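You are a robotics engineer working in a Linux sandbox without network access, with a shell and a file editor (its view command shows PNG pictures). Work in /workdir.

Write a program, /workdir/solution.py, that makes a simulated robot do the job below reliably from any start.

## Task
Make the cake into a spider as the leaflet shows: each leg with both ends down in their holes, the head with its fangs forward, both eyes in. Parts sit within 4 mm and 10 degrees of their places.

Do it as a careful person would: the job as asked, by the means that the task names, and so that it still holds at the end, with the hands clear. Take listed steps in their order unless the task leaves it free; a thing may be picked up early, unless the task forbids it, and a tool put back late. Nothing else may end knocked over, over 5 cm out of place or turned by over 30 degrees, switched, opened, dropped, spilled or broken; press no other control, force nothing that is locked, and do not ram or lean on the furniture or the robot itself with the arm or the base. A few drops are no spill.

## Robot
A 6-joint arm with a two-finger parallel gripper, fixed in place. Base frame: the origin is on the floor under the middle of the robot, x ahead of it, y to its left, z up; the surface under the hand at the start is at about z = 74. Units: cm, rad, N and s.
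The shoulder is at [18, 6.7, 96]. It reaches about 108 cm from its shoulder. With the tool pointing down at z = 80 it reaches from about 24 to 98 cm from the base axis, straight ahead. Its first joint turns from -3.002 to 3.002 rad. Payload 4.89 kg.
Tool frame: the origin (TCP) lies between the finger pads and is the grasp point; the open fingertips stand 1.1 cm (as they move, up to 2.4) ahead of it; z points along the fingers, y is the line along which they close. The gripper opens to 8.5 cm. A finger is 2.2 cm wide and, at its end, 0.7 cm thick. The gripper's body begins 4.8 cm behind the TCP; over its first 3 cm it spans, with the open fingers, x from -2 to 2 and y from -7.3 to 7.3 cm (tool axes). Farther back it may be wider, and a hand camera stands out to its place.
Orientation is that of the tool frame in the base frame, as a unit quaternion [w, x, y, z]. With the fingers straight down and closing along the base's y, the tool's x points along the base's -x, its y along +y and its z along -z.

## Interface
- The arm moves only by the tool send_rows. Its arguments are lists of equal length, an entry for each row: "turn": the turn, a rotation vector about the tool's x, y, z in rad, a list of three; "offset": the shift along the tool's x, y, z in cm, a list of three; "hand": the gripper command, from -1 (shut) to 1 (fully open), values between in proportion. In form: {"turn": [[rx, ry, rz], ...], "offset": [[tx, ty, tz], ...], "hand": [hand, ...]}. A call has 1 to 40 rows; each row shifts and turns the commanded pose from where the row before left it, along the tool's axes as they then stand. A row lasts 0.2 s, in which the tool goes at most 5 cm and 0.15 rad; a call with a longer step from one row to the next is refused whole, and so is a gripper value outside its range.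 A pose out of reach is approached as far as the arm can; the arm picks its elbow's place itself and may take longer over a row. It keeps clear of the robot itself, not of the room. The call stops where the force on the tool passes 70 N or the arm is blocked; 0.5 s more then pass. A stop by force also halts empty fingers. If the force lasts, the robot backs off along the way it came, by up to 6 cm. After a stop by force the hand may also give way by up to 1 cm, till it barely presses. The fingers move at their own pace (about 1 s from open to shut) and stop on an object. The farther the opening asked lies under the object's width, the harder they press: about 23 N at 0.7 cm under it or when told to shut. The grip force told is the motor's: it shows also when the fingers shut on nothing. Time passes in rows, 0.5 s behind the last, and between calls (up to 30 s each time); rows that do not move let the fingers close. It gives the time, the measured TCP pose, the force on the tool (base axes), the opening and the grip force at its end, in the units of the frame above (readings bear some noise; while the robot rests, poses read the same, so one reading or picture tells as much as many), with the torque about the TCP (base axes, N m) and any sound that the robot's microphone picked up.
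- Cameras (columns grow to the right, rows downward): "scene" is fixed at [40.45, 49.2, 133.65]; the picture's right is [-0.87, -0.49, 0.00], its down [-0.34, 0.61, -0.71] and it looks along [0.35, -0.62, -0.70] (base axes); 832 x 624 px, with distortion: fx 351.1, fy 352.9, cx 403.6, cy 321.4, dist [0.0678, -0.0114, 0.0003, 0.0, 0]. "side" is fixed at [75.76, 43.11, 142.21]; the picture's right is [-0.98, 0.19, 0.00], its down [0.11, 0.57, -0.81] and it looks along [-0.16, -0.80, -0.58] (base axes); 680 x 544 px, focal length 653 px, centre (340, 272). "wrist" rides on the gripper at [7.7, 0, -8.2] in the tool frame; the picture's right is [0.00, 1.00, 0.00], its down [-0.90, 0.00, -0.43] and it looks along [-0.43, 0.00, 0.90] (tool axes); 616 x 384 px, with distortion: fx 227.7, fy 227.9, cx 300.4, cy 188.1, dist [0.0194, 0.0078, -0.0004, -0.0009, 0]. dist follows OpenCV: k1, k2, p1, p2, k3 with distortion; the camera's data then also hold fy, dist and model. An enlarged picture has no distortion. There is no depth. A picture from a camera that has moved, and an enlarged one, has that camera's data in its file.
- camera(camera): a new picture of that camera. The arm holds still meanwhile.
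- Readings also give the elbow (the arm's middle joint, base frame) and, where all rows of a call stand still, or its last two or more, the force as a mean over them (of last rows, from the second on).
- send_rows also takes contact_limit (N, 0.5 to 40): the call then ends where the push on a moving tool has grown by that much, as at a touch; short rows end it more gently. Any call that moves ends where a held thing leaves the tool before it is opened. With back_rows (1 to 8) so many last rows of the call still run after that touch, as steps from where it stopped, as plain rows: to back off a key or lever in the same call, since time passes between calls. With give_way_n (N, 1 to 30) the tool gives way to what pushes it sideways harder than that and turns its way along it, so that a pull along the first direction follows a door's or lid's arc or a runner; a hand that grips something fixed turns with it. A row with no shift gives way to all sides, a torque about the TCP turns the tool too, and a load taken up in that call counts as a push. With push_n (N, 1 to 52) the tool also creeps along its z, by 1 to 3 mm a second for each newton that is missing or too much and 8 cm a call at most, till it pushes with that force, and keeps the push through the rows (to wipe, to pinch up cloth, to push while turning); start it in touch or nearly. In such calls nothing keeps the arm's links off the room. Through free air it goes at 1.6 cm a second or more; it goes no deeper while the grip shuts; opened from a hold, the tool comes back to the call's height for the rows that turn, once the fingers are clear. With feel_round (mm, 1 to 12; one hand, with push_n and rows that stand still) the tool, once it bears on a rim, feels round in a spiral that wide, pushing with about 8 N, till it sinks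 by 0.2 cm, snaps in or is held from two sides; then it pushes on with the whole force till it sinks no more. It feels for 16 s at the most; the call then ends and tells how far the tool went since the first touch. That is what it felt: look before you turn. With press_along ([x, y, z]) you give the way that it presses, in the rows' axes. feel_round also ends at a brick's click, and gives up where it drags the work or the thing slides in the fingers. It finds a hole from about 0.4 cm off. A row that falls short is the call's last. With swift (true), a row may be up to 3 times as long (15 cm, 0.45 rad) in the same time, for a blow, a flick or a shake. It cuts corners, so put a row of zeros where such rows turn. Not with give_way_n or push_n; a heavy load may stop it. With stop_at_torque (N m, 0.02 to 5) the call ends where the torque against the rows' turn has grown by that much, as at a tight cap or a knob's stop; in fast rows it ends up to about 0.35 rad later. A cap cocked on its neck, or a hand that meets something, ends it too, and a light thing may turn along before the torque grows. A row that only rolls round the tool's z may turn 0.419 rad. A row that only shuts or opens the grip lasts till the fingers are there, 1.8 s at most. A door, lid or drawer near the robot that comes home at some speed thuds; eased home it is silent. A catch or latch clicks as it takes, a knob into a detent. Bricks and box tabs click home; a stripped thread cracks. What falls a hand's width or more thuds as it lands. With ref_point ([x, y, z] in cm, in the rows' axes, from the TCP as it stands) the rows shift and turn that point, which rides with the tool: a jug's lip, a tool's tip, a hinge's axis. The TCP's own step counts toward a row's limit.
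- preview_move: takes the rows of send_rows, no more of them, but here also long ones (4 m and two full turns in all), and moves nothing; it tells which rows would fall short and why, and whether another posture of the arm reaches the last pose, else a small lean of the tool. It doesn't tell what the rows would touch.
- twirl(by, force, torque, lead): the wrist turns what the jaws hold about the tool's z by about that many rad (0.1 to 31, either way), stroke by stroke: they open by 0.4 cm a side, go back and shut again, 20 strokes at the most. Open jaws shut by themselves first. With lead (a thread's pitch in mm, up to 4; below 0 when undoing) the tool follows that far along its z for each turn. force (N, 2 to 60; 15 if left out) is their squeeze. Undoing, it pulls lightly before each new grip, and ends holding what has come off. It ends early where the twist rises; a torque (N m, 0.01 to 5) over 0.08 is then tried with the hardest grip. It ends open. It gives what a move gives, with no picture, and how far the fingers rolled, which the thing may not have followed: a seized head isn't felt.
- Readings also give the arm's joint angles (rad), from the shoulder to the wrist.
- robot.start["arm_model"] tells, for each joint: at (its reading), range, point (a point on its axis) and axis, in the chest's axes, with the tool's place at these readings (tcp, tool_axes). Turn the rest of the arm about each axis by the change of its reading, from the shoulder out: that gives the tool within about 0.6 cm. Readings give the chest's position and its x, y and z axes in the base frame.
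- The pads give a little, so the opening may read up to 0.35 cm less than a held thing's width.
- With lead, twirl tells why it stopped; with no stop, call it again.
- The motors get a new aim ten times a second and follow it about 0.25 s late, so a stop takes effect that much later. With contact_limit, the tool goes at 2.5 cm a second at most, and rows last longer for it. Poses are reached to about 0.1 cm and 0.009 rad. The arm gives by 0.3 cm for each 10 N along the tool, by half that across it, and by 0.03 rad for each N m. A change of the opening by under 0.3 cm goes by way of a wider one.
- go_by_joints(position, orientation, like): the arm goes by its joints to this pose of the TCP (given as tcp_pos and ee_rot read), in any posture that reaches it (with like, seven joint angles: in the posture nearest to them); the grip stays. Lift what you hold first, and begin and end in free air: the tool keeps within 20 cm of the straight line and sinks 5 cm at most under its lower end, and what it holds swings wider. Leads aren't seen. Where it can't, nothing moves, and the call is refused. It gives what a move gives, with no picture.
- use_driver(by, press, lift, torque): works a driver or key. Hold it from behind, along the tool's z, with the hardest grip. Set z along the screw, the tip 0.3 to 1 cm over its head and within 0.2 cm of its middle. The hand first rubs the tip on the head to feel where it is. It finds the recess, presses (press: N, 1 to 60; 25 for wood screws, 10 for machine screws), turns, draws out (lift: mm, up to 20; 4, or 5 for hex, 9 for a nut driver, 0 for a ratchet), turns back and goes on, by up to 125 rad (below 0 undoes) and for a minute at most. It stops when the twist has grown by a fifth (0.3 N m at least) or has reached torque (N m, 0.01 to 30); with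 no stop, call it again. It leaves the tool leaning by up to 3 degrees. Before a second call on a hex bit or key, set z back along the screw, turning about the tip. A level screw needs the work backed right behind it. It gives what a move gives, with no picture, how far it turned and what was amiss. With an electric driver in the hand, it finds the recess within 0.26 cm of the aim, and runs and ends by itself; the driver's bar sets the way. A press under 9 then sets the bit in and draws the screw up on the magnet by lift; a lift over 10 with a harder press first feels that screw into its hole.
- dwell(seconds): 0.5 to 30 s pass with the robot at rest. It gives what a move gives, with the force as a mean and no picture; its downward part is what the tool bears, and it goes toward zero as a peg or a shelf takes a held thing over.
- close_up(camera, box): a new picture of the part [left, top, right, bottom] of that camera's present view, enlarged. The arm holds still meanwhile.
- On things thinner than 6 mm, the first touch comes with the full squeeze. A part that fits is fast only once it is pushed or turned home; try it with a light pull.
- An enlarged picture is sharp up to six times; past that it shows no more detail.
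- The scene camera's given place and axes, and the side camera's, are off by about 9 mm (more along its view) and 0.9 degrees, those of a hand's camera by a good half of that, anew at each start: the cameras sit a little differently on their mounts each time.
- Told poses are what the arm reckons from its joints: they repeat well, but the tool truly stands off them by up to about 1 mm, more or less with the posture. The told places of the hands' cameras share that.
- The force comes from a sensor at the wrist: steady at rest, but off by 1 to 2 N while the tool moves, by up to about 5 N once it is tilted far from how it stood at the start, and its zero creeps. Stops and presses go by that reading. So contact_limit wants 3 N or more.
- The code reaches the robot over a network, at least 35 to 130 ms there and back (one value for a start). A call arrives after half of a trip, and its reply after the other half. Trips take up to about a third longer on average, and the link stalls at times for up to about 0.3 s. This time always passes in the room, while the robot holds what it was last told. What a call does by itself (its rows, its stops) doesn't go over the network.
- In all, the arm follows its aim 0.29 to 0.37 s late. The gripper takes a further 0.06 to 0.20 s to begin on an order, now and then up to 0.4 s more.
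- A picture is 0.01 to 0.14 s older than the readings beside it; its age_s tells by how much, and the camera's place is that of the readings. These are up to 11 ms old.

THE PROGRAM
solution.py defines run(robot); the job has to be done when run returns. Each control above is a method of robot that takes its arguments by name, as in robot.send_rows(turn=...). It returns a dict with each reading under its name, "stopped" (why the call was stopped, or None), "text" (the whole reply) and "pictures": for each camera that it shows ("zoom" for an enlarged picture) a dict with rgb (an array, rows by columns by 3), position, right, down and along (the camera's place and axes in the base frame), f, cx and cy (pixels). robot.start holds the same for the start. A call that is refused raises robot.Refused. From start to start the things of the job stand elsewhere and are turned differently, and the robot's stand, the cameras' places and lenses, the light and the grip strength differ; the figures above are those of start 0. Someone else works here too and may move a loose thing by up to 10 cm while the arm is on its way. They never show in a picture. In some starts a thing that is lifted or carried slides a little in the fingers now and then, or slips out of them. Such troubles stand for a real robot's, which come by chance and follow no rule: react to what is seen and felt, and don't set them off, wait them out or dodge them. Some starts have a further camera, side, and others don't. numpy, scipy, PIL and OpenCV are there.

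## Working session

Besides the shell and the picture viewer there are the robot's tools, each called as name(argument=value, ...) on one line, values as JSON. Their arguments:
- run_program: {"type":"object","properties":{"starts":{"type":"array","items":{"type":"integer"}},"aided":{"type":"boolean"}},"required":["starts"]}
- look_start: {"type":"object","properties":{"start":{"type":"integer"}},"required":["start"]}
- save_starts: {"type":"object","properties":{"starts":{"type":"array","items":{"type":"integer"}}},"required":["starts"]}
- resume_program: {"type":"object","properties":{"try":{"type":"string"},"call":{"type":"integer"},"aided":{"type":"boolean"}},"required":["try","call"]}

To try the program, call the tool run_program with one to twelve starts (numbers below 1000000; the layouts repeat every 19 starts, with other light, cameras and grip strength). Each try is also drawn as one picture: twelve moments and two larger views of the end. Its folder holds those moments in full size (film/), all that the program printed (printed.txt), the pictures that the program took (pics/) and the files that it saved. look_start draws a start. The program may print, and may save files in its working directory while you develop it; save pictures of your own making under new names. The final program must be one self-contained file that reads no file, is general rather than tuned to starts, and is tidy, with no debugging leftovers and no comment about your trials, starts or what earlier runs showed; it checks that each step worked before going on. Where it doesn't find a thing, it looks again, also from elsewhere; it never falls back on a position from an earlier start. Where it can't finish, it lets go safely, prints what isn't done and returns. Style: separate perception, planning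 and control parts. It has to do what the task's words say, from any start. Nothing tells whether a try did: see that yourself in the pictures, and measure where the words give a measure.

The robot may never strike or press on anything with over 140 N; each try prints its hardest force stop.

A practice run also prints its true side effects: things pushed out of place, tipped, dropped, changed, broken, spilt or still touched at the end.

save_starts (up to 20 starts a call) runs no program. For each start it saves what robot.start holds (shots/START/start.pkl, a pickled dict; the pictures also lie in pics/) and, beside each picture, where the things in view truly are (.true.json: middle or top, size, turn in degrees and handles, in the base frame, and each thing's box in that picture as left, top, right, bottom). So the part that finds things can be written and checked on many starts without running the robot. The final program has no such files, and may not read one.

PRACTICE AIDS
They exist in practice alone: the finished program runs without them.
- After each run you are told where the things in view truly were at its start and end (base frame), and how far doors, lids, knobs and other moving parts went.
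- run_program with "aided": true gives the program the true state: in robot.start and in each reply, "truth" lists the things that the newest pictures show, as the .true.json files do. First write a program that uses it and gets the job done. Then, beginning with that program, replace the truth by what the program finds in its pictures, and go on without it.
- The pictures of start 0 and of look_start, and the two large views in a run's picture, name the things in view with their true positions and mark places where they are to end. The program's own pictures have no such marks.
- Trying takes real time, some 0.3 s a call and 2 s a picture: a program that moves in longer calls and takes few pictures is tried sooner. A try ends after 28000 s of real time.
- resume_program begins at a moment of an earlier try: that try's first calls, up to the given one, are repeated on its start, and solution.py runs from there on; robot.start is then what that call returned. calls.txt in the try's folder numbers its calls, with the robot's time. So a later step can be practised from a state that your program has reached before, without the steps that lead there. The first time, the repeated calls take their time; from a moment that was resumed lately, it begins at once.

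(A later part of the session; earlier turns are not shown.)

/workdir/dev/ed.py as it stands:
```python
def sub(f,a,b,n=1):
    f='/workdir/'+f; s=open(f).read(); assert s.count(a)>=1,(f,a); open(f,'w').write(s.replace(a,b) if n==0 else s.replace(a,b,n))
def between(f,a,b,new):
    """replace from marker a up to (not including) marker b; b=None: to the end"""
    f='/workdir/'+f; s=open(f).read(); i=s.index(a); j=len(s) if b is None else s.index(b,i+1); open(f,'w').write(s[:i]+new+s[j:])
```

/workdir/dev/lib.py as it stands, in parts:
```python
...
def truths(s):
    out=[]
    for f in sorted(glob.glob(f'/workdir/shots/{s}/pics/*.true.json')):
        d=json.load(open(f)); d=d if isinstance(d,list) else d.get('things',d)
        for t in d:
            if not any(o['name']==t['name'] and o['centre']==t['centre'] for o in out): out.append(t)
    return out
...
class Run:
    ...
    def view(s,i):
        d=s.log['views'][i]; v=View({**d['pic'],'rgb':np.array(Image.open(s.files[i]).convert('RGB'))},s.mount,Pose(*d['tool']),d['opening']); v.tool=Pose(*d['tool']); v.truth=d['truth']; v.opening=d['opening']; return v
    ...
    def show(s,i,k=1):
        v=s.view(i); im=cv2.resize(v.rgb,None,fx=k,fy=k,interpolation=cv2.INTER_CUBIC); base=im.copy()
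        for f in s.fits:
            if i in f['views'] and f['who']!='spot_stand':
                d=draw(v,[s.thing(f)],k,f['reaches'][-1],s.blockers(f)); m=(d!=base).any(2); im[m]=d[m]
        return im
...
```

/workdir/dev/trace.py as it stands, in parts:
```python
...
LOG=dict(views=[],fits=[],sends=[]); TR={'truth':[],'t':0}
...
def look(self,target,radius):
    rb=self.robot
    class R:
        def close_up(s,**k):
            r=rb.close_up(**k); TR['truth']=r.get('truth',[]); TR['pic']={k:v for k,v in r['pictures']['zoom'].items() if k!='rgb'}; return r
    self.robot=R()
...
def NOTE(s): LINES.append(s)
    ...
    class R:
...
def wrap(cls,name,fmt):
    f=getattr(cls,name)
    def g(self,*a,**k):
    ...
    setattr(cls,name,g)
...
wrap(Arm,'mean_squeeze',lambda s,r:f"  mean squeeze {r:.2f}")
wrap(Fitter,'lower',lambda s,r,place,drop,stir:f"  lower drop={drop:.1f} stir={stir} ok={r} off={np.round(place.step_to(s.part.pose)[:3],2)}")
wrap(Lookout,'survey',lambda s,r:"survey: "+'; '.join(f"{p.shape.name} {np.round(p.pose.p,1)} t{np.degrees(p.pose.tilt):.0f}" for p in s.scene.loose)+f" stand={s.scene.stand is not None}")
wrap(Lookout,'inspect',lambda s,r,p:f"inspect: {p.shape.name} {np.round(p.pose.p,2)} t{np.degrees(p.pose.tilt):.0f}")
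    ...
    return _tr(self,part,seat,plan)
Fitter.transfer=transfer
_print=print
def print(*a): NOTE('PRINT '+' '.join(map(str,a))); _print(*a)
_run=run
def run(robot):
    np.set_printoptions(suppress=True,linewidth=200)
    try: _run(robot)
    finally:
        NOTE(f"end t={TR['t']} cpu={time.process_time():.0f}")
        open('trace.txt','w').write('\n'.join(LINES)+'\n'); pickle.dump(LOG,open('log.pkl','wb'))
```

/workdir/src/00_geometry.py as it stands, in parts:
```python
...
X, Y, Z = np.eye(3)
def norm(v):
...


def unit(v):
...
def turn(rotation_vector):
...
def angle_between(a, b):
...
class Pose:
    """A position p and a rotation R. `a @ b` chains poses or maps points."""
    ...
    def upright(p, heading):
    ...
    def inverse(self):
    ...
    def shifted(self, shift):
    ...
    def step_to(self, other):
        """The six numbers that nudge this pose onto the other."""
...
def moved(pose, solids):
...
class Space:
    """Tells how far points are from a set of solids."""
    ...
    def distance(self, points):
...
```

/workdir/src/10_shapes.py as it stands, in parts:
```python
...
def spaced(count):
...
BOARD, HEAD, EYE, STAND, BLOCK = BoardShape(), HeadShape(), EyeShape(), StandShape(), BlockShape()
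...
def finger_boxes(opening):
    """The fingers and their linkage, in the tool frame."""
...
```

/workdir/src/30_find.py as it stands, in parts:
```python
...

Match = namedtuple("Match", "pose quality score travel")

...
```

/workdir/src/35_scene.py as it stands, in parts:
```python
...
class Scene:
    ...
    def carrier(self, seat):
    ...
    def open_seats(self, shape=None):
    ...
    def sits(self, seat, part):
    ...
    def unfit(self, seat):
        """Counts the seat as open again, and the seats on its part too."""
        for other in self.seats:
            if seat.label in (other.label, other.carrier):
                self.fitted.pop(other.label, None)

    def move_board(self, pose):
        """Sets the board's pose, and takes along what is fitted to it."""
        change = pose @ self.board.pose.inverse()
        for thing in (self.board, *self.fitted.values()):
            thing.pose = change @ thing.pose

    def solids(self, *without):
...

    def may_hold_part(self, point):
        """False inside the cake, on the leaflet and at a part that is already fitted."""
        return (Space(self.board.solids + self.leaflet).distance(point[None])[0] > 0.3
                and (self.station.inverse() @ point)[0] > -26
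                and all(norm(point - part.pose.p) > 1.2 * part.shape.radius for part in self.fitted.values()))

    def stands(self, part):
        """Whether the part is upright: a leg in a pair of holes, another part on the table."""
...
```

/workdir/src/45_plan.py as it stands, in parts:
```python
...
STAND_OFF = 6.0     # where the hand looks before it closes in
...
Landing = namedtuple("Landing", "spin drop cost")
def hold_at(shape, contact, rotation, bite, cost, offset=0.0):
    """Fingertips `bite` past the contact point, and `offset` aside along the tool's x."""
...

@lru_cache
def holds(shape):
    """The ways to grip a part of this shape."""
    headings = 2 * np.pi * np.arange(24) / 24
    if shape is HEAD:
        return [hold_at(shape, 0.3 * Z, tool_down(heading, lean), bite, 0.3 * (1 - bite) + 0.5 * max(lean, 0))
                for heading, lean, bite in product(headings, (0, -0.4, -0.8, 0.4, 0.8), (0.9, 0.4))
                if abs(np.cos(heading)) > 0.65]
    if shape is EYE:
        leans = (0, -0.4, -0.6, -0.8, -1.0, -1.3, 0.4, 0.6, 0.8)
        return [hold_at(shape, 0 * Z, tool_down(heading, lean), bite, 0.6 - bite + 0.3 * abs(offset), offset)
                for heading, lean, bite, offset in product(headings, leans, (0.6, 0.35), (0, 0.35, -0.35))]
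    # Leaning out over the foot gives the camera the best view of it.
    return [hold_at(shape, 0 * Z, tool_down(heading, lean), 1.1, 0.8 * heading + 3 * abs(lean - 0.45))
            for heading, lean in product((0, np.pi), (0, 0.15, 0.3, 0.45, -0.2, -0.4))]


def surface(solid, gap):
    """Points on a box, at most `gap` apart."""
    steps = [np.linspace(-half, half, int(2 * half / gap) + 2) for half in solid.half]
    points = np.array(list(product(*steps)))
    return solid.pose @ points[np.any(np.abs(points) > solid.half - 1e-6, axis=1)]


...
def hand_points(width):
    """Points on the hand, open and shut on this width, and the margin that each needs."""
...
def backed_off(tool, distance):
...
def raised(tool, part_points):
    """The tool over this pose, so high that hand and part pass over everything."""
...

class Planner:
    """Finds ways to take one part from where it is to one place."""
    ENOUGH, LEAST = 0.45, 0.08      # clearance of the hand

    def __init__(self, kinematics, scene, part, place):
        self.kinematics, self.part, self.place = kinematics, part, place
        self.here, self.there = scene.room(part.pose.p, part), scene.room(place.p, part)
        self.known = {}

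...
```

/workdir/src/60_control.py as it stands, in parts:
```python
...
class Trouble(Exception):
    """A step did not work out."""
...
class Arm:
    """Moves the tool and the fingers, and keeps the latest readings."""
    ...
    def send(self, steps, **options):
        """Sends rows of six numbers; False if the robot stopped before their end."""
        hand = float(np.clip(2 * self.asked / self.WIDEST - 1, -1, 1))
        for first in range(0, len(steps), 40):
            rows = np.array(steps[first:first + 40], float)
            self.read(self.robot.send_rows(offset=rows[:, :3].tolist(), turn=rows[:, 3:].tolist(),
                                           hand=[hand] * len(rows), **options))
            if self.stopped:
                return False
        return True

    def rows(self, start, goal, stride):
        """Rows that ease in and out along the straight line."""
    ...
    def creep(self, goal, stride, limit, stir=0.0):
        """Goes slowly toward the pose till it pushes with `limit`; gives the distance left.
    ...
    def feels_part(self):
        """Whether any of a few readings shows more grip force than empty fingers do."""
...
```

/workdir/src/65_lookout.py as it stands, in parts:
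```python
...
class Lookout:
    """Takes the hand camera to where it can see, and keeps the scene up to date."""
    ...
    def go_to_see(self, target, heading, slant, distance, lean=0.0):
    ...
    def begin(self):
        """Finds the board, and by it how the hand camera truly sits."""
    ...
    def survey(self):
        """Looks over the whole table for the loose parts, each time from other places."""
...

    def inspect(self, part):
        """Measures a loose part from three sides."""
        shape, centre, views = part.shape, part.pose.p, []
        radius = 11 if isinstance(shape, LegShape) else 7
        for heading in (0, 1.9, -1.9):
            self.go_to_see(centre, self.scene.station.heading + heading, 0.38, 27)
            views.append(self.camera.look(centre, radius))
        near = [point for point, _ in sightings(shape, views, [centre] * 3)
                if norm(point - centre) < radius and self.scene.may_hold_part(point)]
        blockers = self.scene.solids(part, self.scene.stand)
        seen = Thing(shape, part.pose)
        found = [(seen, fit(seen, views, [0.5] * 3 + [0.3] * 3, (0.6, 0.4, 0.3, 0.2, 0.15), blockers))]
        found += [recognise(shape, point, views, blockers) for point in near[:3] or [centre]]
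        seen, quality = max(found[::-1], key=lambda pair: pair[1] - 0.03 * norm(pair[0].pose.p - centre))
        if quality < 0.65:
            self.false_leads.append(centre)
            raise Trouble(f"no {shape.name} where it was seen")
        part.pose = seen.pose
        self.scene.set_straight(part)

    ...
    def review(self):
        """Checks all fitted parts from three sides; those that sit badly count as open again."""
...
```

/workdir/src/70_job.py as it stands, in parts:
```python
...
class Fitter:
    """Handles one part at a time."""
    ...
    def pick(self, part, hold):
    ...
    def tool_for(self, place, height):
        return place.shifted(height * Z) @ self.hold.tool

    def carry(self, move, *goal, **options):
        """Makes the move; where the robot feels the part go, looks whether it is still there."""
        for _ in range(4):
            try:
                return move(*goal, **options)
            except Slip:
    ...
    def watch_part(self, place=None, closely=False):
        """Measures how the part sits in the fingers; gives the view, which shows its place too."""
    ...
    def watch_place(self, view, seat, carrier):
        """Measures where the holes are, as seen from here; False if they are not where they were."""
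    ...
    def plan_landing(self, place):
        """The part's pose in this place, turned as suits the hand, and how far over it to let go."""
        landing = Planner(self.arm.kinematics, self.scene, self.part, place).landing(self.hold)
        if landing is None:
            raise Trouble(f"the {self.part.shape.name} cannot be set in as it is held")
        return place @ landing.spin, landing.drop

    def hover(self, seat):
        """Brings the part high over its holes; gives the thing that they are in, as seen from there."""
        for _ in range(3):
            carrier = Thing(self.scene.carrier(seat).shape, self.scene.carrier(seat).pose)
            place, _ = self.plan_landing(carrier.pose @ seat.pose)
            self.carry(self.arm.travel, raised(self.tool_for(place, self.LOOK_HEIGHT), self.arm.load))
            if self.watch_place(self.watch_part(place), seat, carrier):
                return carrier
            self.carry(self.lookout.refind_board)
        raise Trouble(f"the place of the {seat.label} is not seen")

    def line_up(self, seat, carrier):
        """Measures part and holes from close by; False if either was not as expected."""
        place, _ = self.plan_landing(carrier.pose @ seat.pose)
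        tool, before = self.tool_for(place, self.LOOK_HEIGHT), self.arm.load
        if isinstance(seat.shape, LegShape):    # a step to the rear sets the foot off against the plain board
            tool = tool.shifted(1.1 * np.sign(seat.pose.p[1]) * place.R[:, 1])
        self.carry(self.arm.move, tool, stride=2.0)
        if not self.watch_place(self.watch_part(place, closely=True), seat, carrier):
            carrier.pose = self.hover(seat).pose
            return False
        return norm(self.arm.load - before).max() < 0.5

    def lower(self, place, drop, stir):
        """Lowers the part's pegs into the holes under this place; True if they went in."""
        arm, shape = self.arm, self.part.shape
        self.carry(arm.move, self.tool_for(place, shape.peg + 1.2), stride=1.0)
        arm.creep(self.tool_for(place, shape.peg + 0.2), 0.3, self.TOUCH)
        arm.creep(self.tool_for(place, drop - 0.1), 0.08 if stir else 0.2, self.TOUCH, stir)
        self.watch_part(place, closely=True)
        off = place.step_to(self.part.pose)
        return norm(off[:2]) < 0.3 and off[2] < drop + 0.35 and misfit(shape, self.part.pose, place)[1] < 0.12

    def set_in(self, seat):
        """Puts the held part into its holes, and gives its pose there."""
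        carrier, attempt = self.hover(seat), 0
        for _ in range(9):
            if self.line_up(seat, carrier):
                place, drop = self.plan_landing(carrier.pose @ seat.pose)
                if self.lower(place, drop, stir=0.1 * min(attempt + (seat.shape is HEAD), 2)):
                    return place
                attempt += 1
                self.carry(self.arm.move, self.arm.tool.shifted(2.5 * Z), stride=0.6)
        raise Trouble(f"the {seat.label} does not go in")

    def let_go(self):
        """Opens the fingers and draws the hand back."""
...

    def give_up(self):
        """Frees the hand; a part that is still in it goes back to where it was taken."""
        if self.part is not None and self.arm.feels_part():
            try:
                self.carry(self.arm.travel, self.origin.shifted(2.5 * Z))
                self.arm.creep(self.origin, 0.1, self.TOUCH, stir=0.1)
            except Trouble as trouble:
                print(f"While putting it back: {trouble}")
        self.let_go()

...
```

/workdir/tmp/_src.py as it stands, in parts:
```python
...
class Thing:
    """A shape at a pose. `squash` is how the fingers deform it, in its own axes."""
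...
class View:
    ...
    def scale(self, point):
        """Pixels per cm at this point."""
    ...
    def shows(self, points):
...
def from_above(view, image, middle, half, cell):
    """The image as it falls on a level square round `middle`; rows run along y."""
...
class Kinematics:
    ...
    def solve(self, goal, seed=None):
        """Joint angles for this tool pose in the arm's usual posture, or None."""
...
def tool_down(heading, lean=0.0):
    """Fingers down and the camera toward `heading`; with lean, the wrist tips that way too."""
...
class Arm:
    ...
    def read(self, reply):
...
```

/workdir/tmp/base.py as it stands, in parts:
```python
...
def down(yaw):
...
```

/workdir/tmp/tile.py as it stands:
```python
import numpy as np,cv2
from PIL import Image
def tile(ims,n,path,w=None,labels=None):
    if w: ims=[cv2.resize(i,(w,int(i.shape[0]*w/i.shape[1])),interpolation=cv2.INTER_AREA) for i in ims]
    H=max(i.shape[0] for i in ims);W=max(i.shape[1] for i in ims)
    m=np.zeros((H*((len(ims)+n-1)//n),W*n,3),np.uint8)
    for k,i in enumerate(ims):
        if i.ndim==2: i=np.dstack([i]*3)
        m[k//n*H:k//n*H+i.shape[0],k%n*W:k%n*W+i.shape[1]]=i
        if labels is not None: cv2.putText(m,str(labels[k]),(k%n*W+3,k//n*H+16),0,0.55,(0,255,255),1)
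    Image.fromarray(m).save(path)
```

```bash
cd /workdir && python dev/brief.py '021_start*'; sed -i 's/wrap(Arm,.creep.,lambda s,r,goal,\*a:/wrap(Arm,"creep",lambda s,r,goal,*a,**k:/' dev/trace.py
```

```text
##### 021_start11
  survey 8 legs; head [ 20.5 -61. 76.5] t46; eye [ 43.5 -52.8 75.1] t100; eye [ 38. -74.2 76.2] t0 stand=True
RLSL t60 c38 L26: F0.70 h96 h89 h95 h89 OK
FLSL t107 c61 L26: F0.44 h93 h94 h97 h91 OK
RRSL t145 c83 L26: F0.26 h96 h93 h95 h93 OK
FRSL t183 c105 L26: F0.28 h96 h93 h95 h93 OK
RLLL t235 c133 L26: F0.84 h76 h94 h95 h92 OK
FLLL t274 c155 L26: F0.66 h76 h90 h94 h88 OK
RRLL t312 c177 L26: F0.44 h88 h91 h93 h94 OK
FRLL t350 c199 L26: F0.30 h82 h94 h97 h88 OK
  inspect: head [ 20.34 -60.82  76.74] t0
H t422 c234 L0: F1.20 h93 h91 h91 w69(v71 0.0,-0.0,-0.0) SLIP h88 NO[0.06 0.08 0.56] h89 w67(v73 -0.0,-0.1,-0.0) stop h84(v74 -0.0,-0.0,-0.1 r-2,0,-3) OK
  inspect: eye [ 43.53 -52.8   75.13] t100
LE t510 c277 L74: F0.62 h69 h91 w0(v83 0.0,0.0,0.0) h91 w0(v87 0.0,0.0,0.0) h89 w0(v91 0.0,0.0,0.0)
  PRINT left eye: the place of the left eye is not seen
  end t=649.0 cpu=25
##### 021_start2
  survey 8 legs; head [ 37.1 -63.2 76.8] t0; eye [ 26.7 -35. 76.2] t0; eye [ 49.6 -50.6 76.2] t0 stand=True
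RLSL t58 c36 L26: F0.30 h91 h83 h93 h91 OK
FLSL t108 c59 L26: F0.36 h93 h89 h93 h90 OK
RRSL t147 c81 L26: F1.16 h93 h88 h91 h84 OK
FRSL t187 c103 L26: F0.86 h96 h90 h93 h80 OK
RLLL t244 c131 L26: F0.42 h91 h93 h95 h85 OK
FLLL t285 c153 L26: F0.40 h89 h87 h91 h82 OK
RRLL t325 c175 L26: F0.24 F0.68 h94 h92 h92 h89 OK
FRLL t374 c206 L26: F0.54 h91 h91 h92 h87 OK
  inspect: head [ 37.15 -63.21  76.77] t0
H t449 c241 L0: SLIP F0.80 h97 h94 h87 SLIP h90 OK
  inspect: eye [ 49.57 -50.57  76.19] t0
LE t529 c277 L0: F0.06 c6(v80 -0.1,0.2,-0.0)
  PRINT left eye: the eye is no longer where it was
  survey 0 legs; eye [ 26.7 -35. 76.2] t0; eye [ 43. -55.5 75.1] t95 stand=True
  inspect: eye [ 43.02 -55.48  75.13] t96
  inspect: eye [ 26.65 -35.02  76.19] t0
LE t635 c330 L0: F0.96 h73 h82 h84 h81 OK
  inspect: eye [ 43.03 -55.5   75.12] t98
  PRINT right eye: no eye to take
  survey 0 legs; eye [ 43. -55.5 75.1] t97 stand=True
  inspect: eye [ 43.03 -55.49  75.09] t97
  PRINT right eye: no eye to take
  survey 0 legs; eye [ 43. -55.5 75.1] t97 stand=True
  inspect: eye [ 43.02 -55.49  75.09] t96
  PRINT right eye: no eye to take
  survey 0 legs; eye [ 43. -55.5 75.1] t96 stand=True
  inspect: eye [ 43.02 -55.48  75.14] t96
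  PRINT right eye: no eye to take
  PRINT Not done: right eye
  end t=880.4 cpu=50
```

```bash
cd /workdir && cat > /tmp/v.py <<'E'
exec(open('/workdir/dev/lib.py').read())
r=Run('021_start11'); r2=Run('021_start2')
tile([r.show(i) for i in (81,82,83)]+[r2.show(i) for i in (78,79,80)],3,'tmp/a.png')
for i in (78,79,80): print(r2.log['views'][i]['who'],[(t['name'],t['centre']) for t in r2.log['views'][i]['truth'] if 'eye' in t['name']])
E
python /tmp/v.py; grep -n "left eye" -A14 runs/021_start2/trace.txt | head -24; grep -n "== head" -A14 runs/021_start2/trace.txt
```

```text
inspect [('sugar eye', [49.6, -50.5, 75.5]), ('sugar eye', [26.7, -35.0, 75.5])]
confirm [('sugar eye', [49.6, -50.5, 75.5]), ('sugar eye', [26.7, -35.0, 75.5])]
confirm [('sugar eye', [43.4, -55.1, 75.0]), ('sugar eye', [26.7, -35.0, 75.5])]
193:== left eye t=529.3 call=277 from [ 49.6 -50.6  76.2] lean=0
194-  opening 2.90 -> 2.88 sq=0.1 f=[0.2, 0.4, -0.4]
195-  fit confirm eye v79 q=1.00 d=[-0.01 -0.03 -0.  ] r=[ 0.  0. -0.]
196-  creep(0.5, 4.0) left=[0.02 0.   0.06] rot=0.2 f=[0.0, -0.2, -0.3] sq=0.0
197-  creep(0.3, 4.0) left=[0.01 0.   0.  ] rot=0.3 f=[0.5, 0.2, 0.0] sq=0.0
198-  opening 1.79 -> 1.76 sq=0.0 f=[0.6, 0.2, -0.2]
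199-  mean squeeze 0.06
200-  opening 2.45 -> 2.48 sq=0.0 f=[0.6, 0.0, -0.4]
201-  opening 2.60 -> 2.56 sq=0.1 f=[0.6, 0.3, 0.0]
202-  fit confirm eye v80 q=0.06 d=[-0.05  0.25 -0.  ] r=[0. 0. 0.]
203:PRINT left eye: the eye is no longer where it was
204-  fit spot_stand topper stand v81 q=1.00 d=[-0.19 -0.01  0.01] r=[0.  0.  0.9]
205-survey: eye [ 26.7 -35.   76.2] t0; eye [ 43.  -55.5  75.1] t95 stand=True
206-  fit inspect eye v93 q=0.90 d=[ 0.05  0.03 -0.06] r=[ 0.5 -0.9 -0.6]
207-inspect: eye [ 43.02 -55.48  75.13] t96
208-  fit inspect eye v96 q=0.91 d=[-0.02 -0.04  0.02] r=[-0.2 -0.1  1. ]
209-inspect: eye [ 26.65 -35.02  76.19] t0
210:== left eye t=635.0 call=330 from [ 26.6 -35.   76.2] lean=0
211-  opening 2.90 -> 2.88 sq=0.0 f=[0.4, -0.2, -0.1]
212-  fit confirm eye v99 q=1.00 d=[-0.02  0.03 -0.  ] r=[ 0. -0.  0.]
213-  creep(0.5, 4.0) left=[-0.01  0.   -0.07] rot=0.4 f=[0.5, -0.2, -0.4] sq=0.0
214-  creep(0.3, 4.0) left=[-0.03 -0.   -0.01] rot=0.4 f=[0.5, 0.0, -0.1] sq=0.1
215-  opening 1.79 -> 1.83 sq=1.7 f=[0.2, 0.0, 0.2]
216-  mean squeeze 0.96
162:== head t=449.7 call=241 from [ 37.2 -63.2  76.8] lean=0
163-  opening 5.94 -> 6.01 sq=0.1 f=[0.4, -0.1, -0.3]
164-  fit confirm head v68 q=0.99 d=[ 0.   -0.    0.01] r=[0.  0.  0.2]
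165-  creep(0.5, 4.0) left=[ 0.   -0.    0.08] rot=0.3 f=[0.5, -0.2, 0.2] sq=0.1
166-  creep(0.3, 4.0) left=[-0.02 -0.02 -0.03] rot=0.3 f=[0.0, 0.4, 0.1] sq=0.0
167-  STOP call 247 stopped in row 2: the held thing left the tool; the commanded pose is now the measured one f=[0.1, -0.1, 0.2] sq=5.5
168-  opening 4.66 -> 4.91 sq=5.5 f=[0.1, -0.1, 0.2]
169-  mean squeeze 0.80
170-  held head v69 q=0.97 d=[ 0.    0.05 -0.01] r=[-0.1 -0.2  0.1] z=79.27
171-  held head v70 q=0.94 d=[0. 0. 0.] r=[0. 0. 0.] z=90.16
172-  fit watch_place cake board v70 q=0.88 d=[-0.   -0.01 -0.  ] r=[-0.  0. -0.]
173-  held head v71 q=0.87 d=[-0.04 -0.07  0.05] r=[0.4 0.4 0.2] z=85.04
174-  fit watch_place cake board v71 q=0.90 d=[-0.01 -0.03  0.  ] r=[-0.  0. -0.]
175-  creep(0.3, 4.0) left=[-0.02  0.   -0.  ] rot=0.3 f=[0.2, -0.2, -0.2] sq=0.9
176-  STOP call 261 stopped in row 24: the held thing left the tool; the commanded pose is now the measured on f=[0.3, 0.0, -0.8] sq=0.8
```

View /workdir/tmp/a.png

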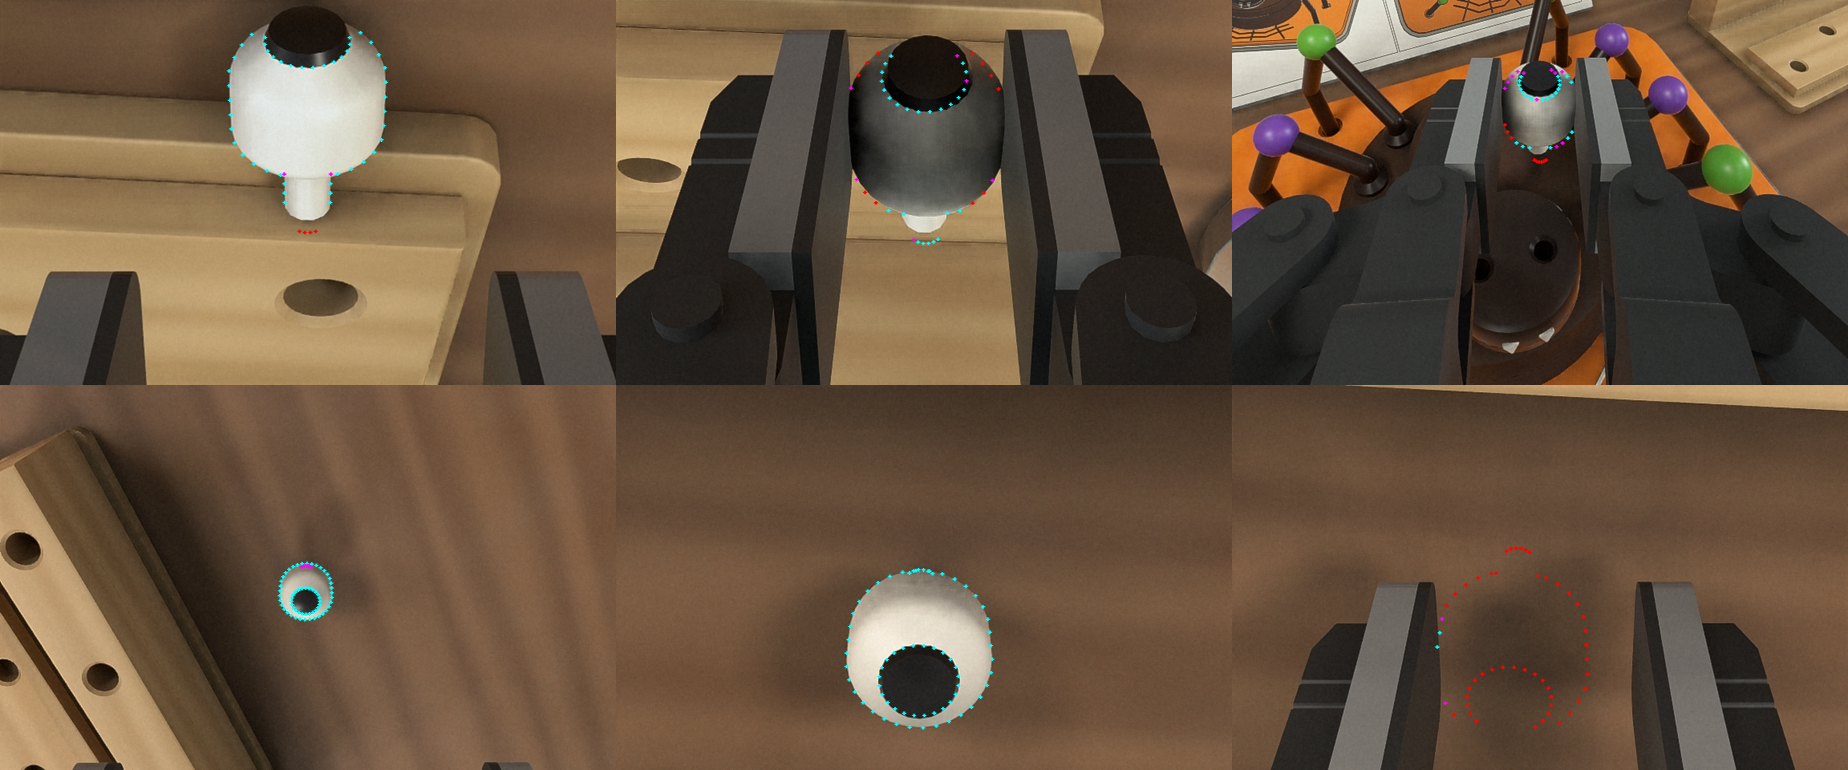

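```bash
cd /workdir && ls shots | tr '\n' ' '; cat > /tmp/v.py <<'E'
exec(open('/workdir/dev/lib.py').read())
import collections
D=collections.defaultdict(list)
for s in sorted(map(int,os.listdir('shots'))):
    T=truths(s); b=[t for t in T if t['name']=='cake board']
    if not b: continue
    b=b[0]; st=Pose.upright(b['centre'],np.radians(b['yaw']))
    for t in T:
        if not any(k in t['name'] for k in('leg','eye','head','board','drying','leaflet')):
            D[t['name']].append((s,*np.round(st.inverse()@np.array(t['centre']))[:3].astype(int).tolist()))
for k,v in D.items(): print(k,v)
E
python /tmp/v.py
```

```text
0 1 10 11 12 13 14 15 16 17 18 2 3 4 5 6 7 8 9 topper stand [(0, 30, -8, -3), (1, 29, -10, -3), (7, 28, -9, -3), (9, 29, -10, -3), (10, 29, -10, -3), (12, 29, -10, -3), (16, 29, -10, -3), (18, 27, -11, -3)]
marker cap [(2, -49, -10, -4), (3, -49, -10, -4)]
```

View /workdir/runs/021_start2/film.png

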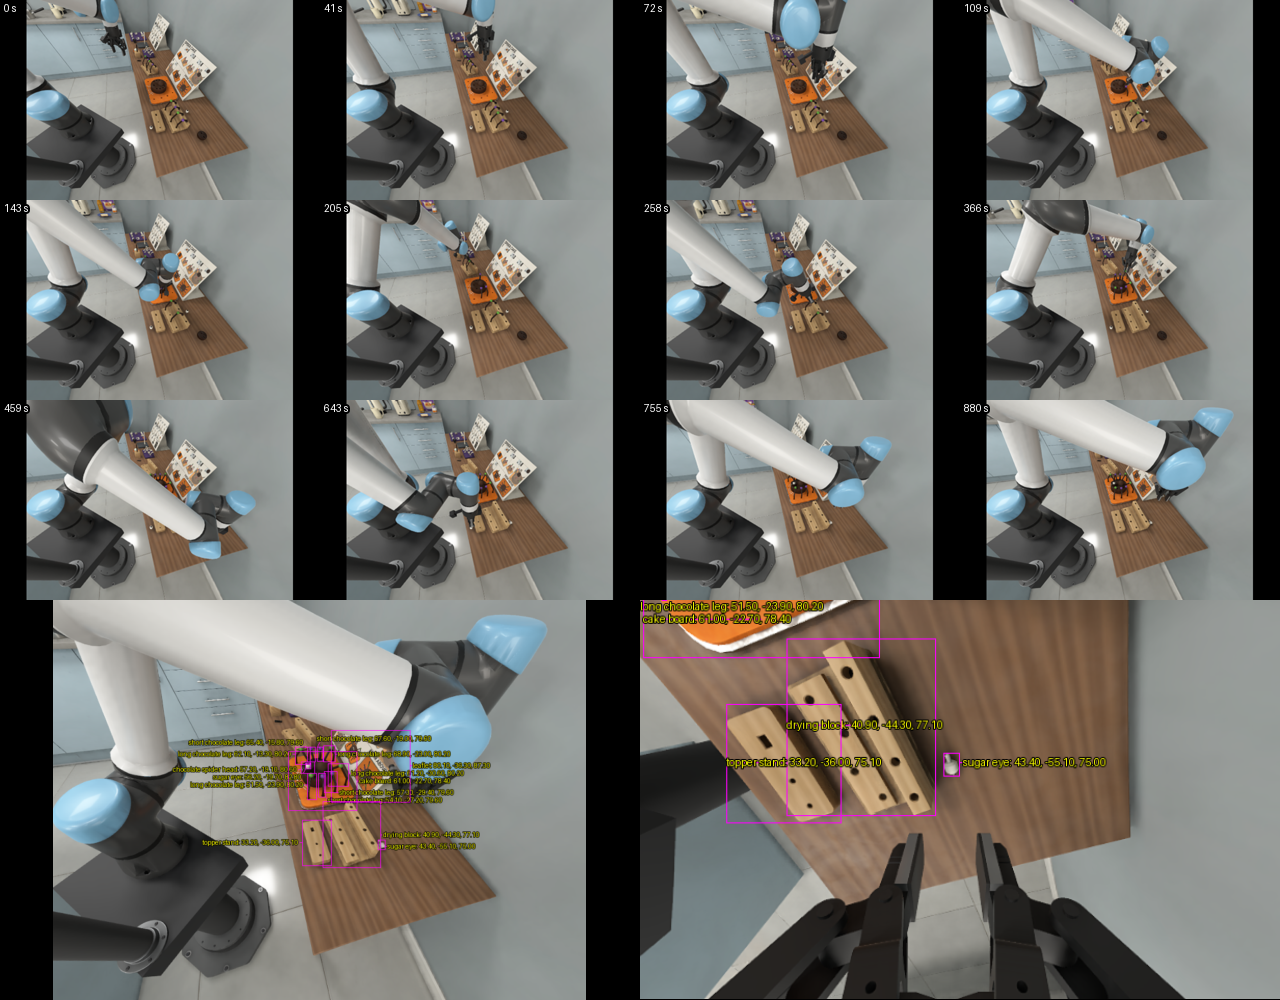

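```bash
cd /workdir && cp -r src tmp/src_021 && python - <<'E'
exec(open('dev/ed.py').read())
# ---- holds
between('src/45_plan.py','@lru_cache\ndef holds','def surface','''@lru_cache
def holds(shape):
    """The ways to grip a part of this shape."""
    headings = 2 * np.pi * np.arange(24) / 24
    leans = (0, -0.4, -0.6, -0.8, -1.0, -1.3, -1.6, -2.0, -2.4, 0.4, 0.6, 0.8, 1.2, 1.6, 2.0, 2.4)
    if shape is HEAD:
        ways = [hold_at(shape, 0.3 * Z, tool_down(heading, lean), bite, 0.3 * (1 - bite) + 0.2 * max(lean, 0))
                for heading, lean, bite in product(headings, leans, (0.9, 0.4))]
        fingers = Space(finger_boxes(2 * shape.radius))
        return [hold for hold in ways if fingers.distance(hold.tool.inverse() @ shape.fangs).min() > 0.28]
    if shape is EYE:
        return [hold_at(shape, 0 * Z, tool_down(heading, lean), bite, 0.6 - bite + 0.3 * abs(offset), offset)
                for heading, lean, bite, offset in product(headings, leans, (0.6, 0.35), (0, 0.35, -0.35))]
    # Leaning out over the foot gives the camera the best view of it.
    return [hold_at(shape, 0 * Z, tool_down(heading, lean), 1.1, 0.8 * heading + 3 * abs(lean - 0.45))
            for heading, lean in product((0, np.pi), (0, 0.15, 0.3, 0.45, -0.2, -0.4))]


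''')
between('src/45_plan.py','class Planner',None,'''def resting_poses(part, spot):
    """Poses in which the part can be put down on this spot of the table, the most upright first."""
    tilt = part.pose.tilt
    level_axis = unit(np.cross(part.pose.R[:, 2], Z))
    for lower in (0.0, *((0.8, np.pi / 2) if part.shape is HEAD else ()), tilt):
        rotation = turn((tilt - lower) * level_axis) @ part.pose.R
        depth = 1000 - Space(moved(Pose(R=rotation), part.shape.solids)).distance(-1000 * Z[None])[0]
        for heading in 2 * np.pi * spaced(12) if lower <= tilt else ():
            yield Pose(spot + depth * Z, turn(heading * Z) @ rotation)


class Planner:
    """Finds ways to take one part from where it is to a place."""
    ENOUGH, LEAST = 0.45, 0.08      # clearance of the hand
    FLATTEST = 1.15                 # lean of the hand

    def __init__(self, kinematics, scene, part):
        self.kinematics, self.scene, self.part = kinematics, scene, part
        self.rooms, self.known = {}, {}

    def gap(self, tool, hold):
        cell = tuple(np.round(tool.p / 4))
        if cell not in self.rooms:
            self.rooms[cell] = self.scene.room(tool.p, self.part)
        points, margins = hand_points(hold.width)
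        return (self.rooms[cell].distance(tool @ points) - margins).min()

    def leaning(self, tool):
        lean = np.arccos(np.clip(-tool.R[2, 2], -1, 1))
        return 0.3 * lean + 0.6 * lean ** 2 if lean < self.FLATTEST else np.inf

    def effort(self, tool, hold):
        """The cost of having the hand at this pose: infinite if it is out of reach or not clear."""
        key = (hold.width, *np.round([*tool.p, *tool.R.ravel()], 3))
        if key not in self.known:
            self.known[key] = np.inf
            clearance = self.ENOUGH
            for pose in (tool, backed_off(tool, 2.0), backed_off(tool, STAND_OFF), tool.shifted(2.5 * Z)):
                clearance = min(clearance, self.gap(pose, hold))
                if clearance < self.LEAST:
                    return np.inf
            high = raised(tool, hold.tool.inverse() @ self.part.shape.tips)
            if all(self.kinematics.solve(pose) is not None for pose in (tool, backed_off(tool, STAND_OFF), high)):
                winding = angle_between(tool.R[:, 0] * (1, 1, 0), -tool.p * (1, 1, 0))
                self.known[key] = self.leaning(tool) + 0.02 * winding + 1.5 * (self.ENOUGH - clearance)
        return self.known[key]

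    def landing(self, hold, place):
        """The best way to set the part into its place with this hold, or None."""
        shape, best = self.part.shape, None
        spins = 2 * np.pi * np.arange(24) / 24 if shape is EYE else [0.0]
        for drop, angle in product(np.arange(0, shape.peg - 0.55, 0.3), spins):
            if 2 * drop + self.leaning(hold.tool) < (np.inf if best is None else best.cost):
                spin = Pose.upright(0 * Z, angle)
                cost = 2 * drop + self.effort((place @ spin @ hold.tool).shifted(drop * Z), hold)
                if cost < (np.inf if best is None else best.cost):
                    best = Landing(spin, drop, cost)
        return best

    def best_hold(self, start, end, end_cost):
        """The hold with the least cost for taking the part at `start` and having it at `end`, or None."""
        best, best_cost = None, np.inf
        bounds = [(hold.cost + self.leaning(start @ hold.tool) + self.leaning(end @ hold.tool), hold)
                  for hold in holds(self.part.shape)]
        for bound, hold in sorted(bounds, key=lambda pair: pair[0]):
            if bound >= best_cost:
                break
            cost = hold.cost + self.effort(start @ hold.tool, hold)
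            if cost + self.leaning(end @ hold.tool) < best_cost and cost + (extra := end_cost(hold)) < best_cost:
                best, best_cost = hold, cost + extra
        return best

    def direct(self, start, place):
        """The best hold that serves both to take the part at `start` and to set it in, or None."""
        return self.best_hold(start, place, lambda hold: getattr(self.landing(hold, place), "cost", np.inf))

    def detour(self, spot, place):
        """A hold, and a pose on this spot of the table from which the part is better taken; or None."""
        first = None
        for rest in resting_poses(self.part, spot):
            hold = self.best_hold(self.part.pose, rest, lambda hold: self.effort(rest @ hold.tool, hold))
            if hold is not None:
                if self.direct(rest, place) is not None:
                    return hold, rest
                first = first or (hold, rest)
        return first
''')
# ---- scene
sub('src/35_scene.py','''        """Counts the seat as open again, and the seats on its part too."""
        for other in self.seats:
            if seat.label in (other.label, other.carrier):
                self.fitted.pop(other.label, None)
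''','''        """Counts the seat as open again, and the seats on its part too."""
        for other in self.seats:
            if seat.label in (other.label, other.carrier) and other.label in self.fitted:
                self.loose.append(self.fitted.pop(other.label))

    def note_fitted(self, seat, part):
        if part in self.loose:
            self.loose.remove(part)
        self.fitted[seat.label] = part
''')
sub('src/35_scene.py','''    def may_hold_part(self''','''    def free_spots(self, part):
        """Places on the table, left of the cake, that are far from all known things; the best first."""
        spots = self.station @ np.array(list(product(range(-8, 14, 3), range(22, 56, 3), [0.0])))
        room = Space(self.solids(part) + self.leaflet).distance(spots)
        order = np.argsort(0.03 * norm(spots - self.station @ (0, 40, 0)) - np.minimum(room, 11))
        return [spots[index] for index in order if room[index] > 6]

    def may_hold_part(self''')
# ---- bare table
sub('src/30_find.py','''Match = namedtuple''','''def is_bare(view, spot, radius):
    """Whether the view shows one plain surface all round this spot of the table."""
    red, _, blue = np.log(cv2.GaussianBlur(np.float32(view.rgb), (0, 0), 0.2 * view.scale(spot)) + 10).transpose(2, 0, 1)
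    chart, grid = from_above(view, red - blue, spot, radius, 0.3)
    inside = norm(grid - spot) < radius
    return view.shows(grid[inside]).all() and np.ptp(chart[inside]) < 0.25


Match = namedtuple''')
sub('src/65_lookout.py','''    def inspect(self''','''    def bare_spot(self, part):
        """A spot of the table with nothing round it, where the part can be put down."""
        spoilt = []
        for spot in self.scene.free_spots(part):
            if len(spoilt) < 6 and all(norm(spot - other) > 5 for other in spoilt):
                self.go_to_see(spot, self.scene.station.heading, 0.38, 27)
                if is_bare(self.camera.look(spot, 7), spot, 5):
                    return spot
                spoilt.append(spot)
        raise Trouble("there is no free spot on the table")

    def inspect(self''')
# ---- control
sub('src/60_control.py','''            self.read(self.robot.send_rows(offset=rows[:, :3].tolist(), turn=rows[:, 3:].tolist(),
                                           hand=[hand] * len(rows), **options))
''','''            try:
                self.read(self.robot.send_rows(offset=rows[:, :3].tolist(), turn=rows[:, 3:].tolist(),
                                               hand=[hand] * len(rows), **options))
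            except self.robot.Refused as refusal:
                raise Trouble(f"a move was refused ({refusal})") from refusal
''')
J='src/70_job.py'
sub(J,'''        return place.shifted(height * Z) @ self.hold.tool
''','''        return place.shifted(height * Z) @ self.hold.tool

    def tool_to_look(self, place):
        """Over the place; a hand that leans under its camera stands back, or the fingers would hide the holes."""
        tool = self.tool_for(place, self.LOOK_HEIGHT)
        return backed_off(tool, 9 * max(tool.R[2, 0], 0))
''')
sub(J,"Planner(self.arm.kinematics, self.scene, self.part, place).landing(self.hold)","Planner(self.arm.kinematics, self.scene, self.part).landing(self.hold, place)")
sub(J,"raised(self.tool_for(place, self.LOOK_HEIGHT), self.arm.load)","raised(self.tool_to_look(place), self.arm.load)")
sub(J,"tool, before = self.tool_for(place, self.LOOK_HEIGHT), self.arm.load","tool, before = self.tool_to_look(place), self.arm.load")
sub(J,'''    def lower(self, place, drop, stir):
        """Lowers the part's pegs into the holes under this place; True if they went in."""
        arm, shape = self.arm, self.part.shape
''','''    def lower(self, seat, carrier, stir):
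        """Lowers the part's pegs into their holes; True if they went in."""
        arm, shape = self.arm, self.part.shape
        place, drop = self.plan_landing(carrier.pose @ seat.pose)
''')
sub(J,'''        self.watch_part(place, closely=True)
        off = place.step_to(self.part.pose)
''','''        view = self.watch_part(place, closely=True)
        self.watch_place(view, seat, Thing(carrier.shape, carrier.pose))
        off = place.step_to(self.part.pose)
''')
sub(J,'''        """Puts the held part into its holes, and gives its pose there."""''','''        """Puts the held part into its holes."""''')
sub(J,'''                place, drop = self.plan_landing(carrier.pose @ seat.pose)
                if self.lower(place, drop, stir=0.1 * min(attempt + (seat.shape is HEAD), 2)):
                    return place
''','''                if self.lower(seat, carrier, stir=0.1 * min(attempt + (seat.shape is HEAD), 2)):
                    return
''')
between(J,'    def give_up',None,'''    def put_down(self, tool):
        """Brings the hand with the part down to this pose, or till the part rests on something."""
        self.carry(self.arm.travel, tool.shifted(2.5 * Z))
        self.arm.creep(tool, 0.1, self.TOUCH, stir=0.1 * isinstance(self.part.shape, LegShape))

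    def give_up(self):
        """Frees the hand; a part that is still in it goes back to where it was taken."""
        try:
            if self.part is not None and self.arm.feels_part():
                self.put_down(self.origin)
        finally:
            self.let_go()

    def shift(self, part, hold, rest):
        """Puts a part down elsewhere on the table, turned another way."""
        self.pick(part, hold)
        self.carry(self.arm.travel, self.tool_for(rest, self.LOOK_HEIGHT))
        self.watch_part(closely=True)
        self.put_down(self.tool_for(rest, 0.0))
        self.let_go()
        part.pose = rest
        self.scene.loose.append(part)

    def transfer(self, part, seat, hold):
        self.pick(part, hold)
        self.set_in(seat)
        self.let_go()
        part.pose = self.scene.place(seat)
        self.scene.note_fitted(seat, part)


# =============================================================================
# The job
# =============================================================================

class Job:
    TRIES = 5       # for each part

    def __init__(self, robot):
        self.arm = Arm(robot)
        self.lookout = Lookout(robot, self.arm)
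        self.scene = self.lookout.begin()
        self.fitter = Fitter(self.arm, self.lookout)
        self.failures = {seat.label: 0 for seat in self.scene.seats}

    def next_seat(self):
        """The first open seat of the leaflet that is still worth a try."""
        for seat in self.scene.open_seats():
            if self.failures[seat.label] < self.TRIES and seat.carrier in ("board", *self.scene.fitted):
                return seat
        return None

    def planner(self, part):
        return Planner(self.arm.kinematics, self.scene, part)

    def fit_directly(self, part, seat):
        """Takes the part to the seat in one hold, if it is not there already; False if no hold serves."""
        scene = self.scene
        if not (isinstance(part.shape, LegShape) and scene.stands(part)):
            self.lookout.inspect(part)
        for other in scene.open_seats(part.shape):
            if scene.sits(other, part):
                scene.note_fitted(other, part)
                return True
        hold = self.planner(part).direct(part.pose, scene.place(seat))
        if hold is not None:
            self.fitter.transfer(part, seat, hold)
        return hold is not None

    def fill(self, seat):
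        """Fits a part to the seat, by way of the table if none can be taken there as it lies."""
        place = self.scene.place(seat)
        parts = [part for part in self.scene.loose if part.shape is seat.shape]
        parts.sort(key=lambda part: (part.pose.tilt < 0.8, norm(part.pose.p - place.p)))
        if any(self.fit_directly(part, seat) for part in parts):
            return
        for part in parts:
            for _ in range(4):
                detour = self.planner(part).detour(self.lookout.bare_spot(part), place)
                if detour is None:
                    break
                self.fitter.shift(part, *detour)
                if self.fit_directly(part, seat):
                    return
        raise Trouble(f"no {seat.shape.name} to take")

    def check(self):
        count = len(self.scene.fitted)
        self.lookout.review()
        if len(self.scene.fitted) < count:
            raise Trouble("a part does not sit in its place")

    def recover(self):
        try:
            self.fitter.give_up()
        except Trouble as trouble:
            print(f"While freeing the hand: {trouble}")

    def work(self):
        stock_known = False
        while (seat := self.next_seat()) is not None:
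            try:
                if not stock_known:
                    self.lookout.survey()
                self.fill(seat)
                stock_known = True
                if not self.scene.open_seats(seat.shape):
                    self.check()
            except Trouble as trouble:
                print(f"{seat.label}: {trouble}")
                self.failures[seat.label] += 1
                stock_known = False
                self.recover()


def run(robot):
    try:
        job = Job(robot)
    except Trouble as trouble:
        print(f"Nothing is done: {trouble}")
        return
    job.work()
    undone = [seat.label for seat in job.scene.open_seats()]
    print("Not done: " + ", ".join(undone) if undone else "The spider is complete.")
''')
T='dev/trace.py'
between(T,"wrap(Fitter,'lower'","wrap(Lookout,'survey'","""wrap(Fitter,'lower',lambda s,r,seat,c,stir:f"  lower drop={s.plan_landing(c.pose@seat.pose)[1]:.1f} stir={stir} ok={r} off={np.round(s.part.pose.p-(c.pose@seat.pose).p,2)}")
""")
sub(T,"""    class R:
        def send_rows""","""    class R:
        Refused=rb.Refused
        def send_rows""")
sub(T,"Fitter.transfer=transfer","""Fitter.transfer=transfer
_sh=Fitter.shift
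def shift(self,part,hold,rest):
    NOTE(f"== shift {part.shape.name} t={TR['t']} call={len(LOG['sends'])+len(LOG['views'])} from {np.round(part.pose.p,1)} to {np.round(rest.p,1)} tilt {np.degrees(rest.tilt):.0f} lean={np.degrees(angle_between((rest@hold.tool).R[:,2],-Z)):.0f}")
    return _sh(self,part,hold,rest)
Fitter.shift=shift
_bare=is_bare
def is_bare(view,spot,radius):
    r=_bare(view,spot,radius); NOTE(f"NOTE bare v{view.index} {np.round(spot)} {r}"); return r""")
E
cat dev/t_plan.py; ./build.sh dev/trace.py
```

```text
exec(open('/workdir/dev/lib.py').read())
rec=pickle.load(open('tmp/rec.pkl','rb'))
for s in sorted(DATA):
    V,T,m,b=load(s); vs=V['board'][:1]+V['survey']; K=Kinematics(pickle.load(open(f'shots/{s}/start.pkl','rb')))
    tg=[v.pose.p+v.ray(v.size/2)*(78-v.pose.p[2])/v.ray(v.size/2)[2] for v in vs]
    sc=Scene(b); t0=time.time(); sc.take_stock(vs,tg,[]); out=[f'{len(sc.loose)} {len(sc.blocks)} {sc.stand is not None} {time.time()-t0:.1f}s']
    for (s2,k),pr in rec.items():
        if s2==s:
            p=min([p for p in sc.loose],key=lambda p:norm(p.pose.p-pr[0])); p.pose=Pose(*pr)
    for seat in sc.seats:
        part=max([p for p in sc.loose if p.shape is seat.shape],key=lambda p:round(p.pose.tilt,0)-norm(p.pose.p-sc.place(seat).p)/100); t0=time.time()
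        sc.set_straight(part); pl=Planner(K,sc,part,sc.place(seat)); h=pl.hold(); dt=time.time()-t0
        if h is None: out.append('NONE')
        else:
            L=pl.landing(h); a=part.pose@h.tool; c=sc.place(seat)@L.spin@h.tool; d=lambda t:round(np.degrees(angle_between(t.R[:,2],-Z)))
            out.append(f"{d(a)}/{d(c)}"+(f"h{np.degrees(c.heading-b.pose.heading)%360:.0f}" if seat.shape in(HEAD,EYE) else '')+(f'd{L.drop:.1f}' if L.drop else '')+(f'({dt:.1f}s)' if dt>1.5 else ''))
        sc.loose.remove(part); part.pose=sc.place(seat); sc.fitted[seat.label]=part
    print(s,*out)
1789 solution.py
```

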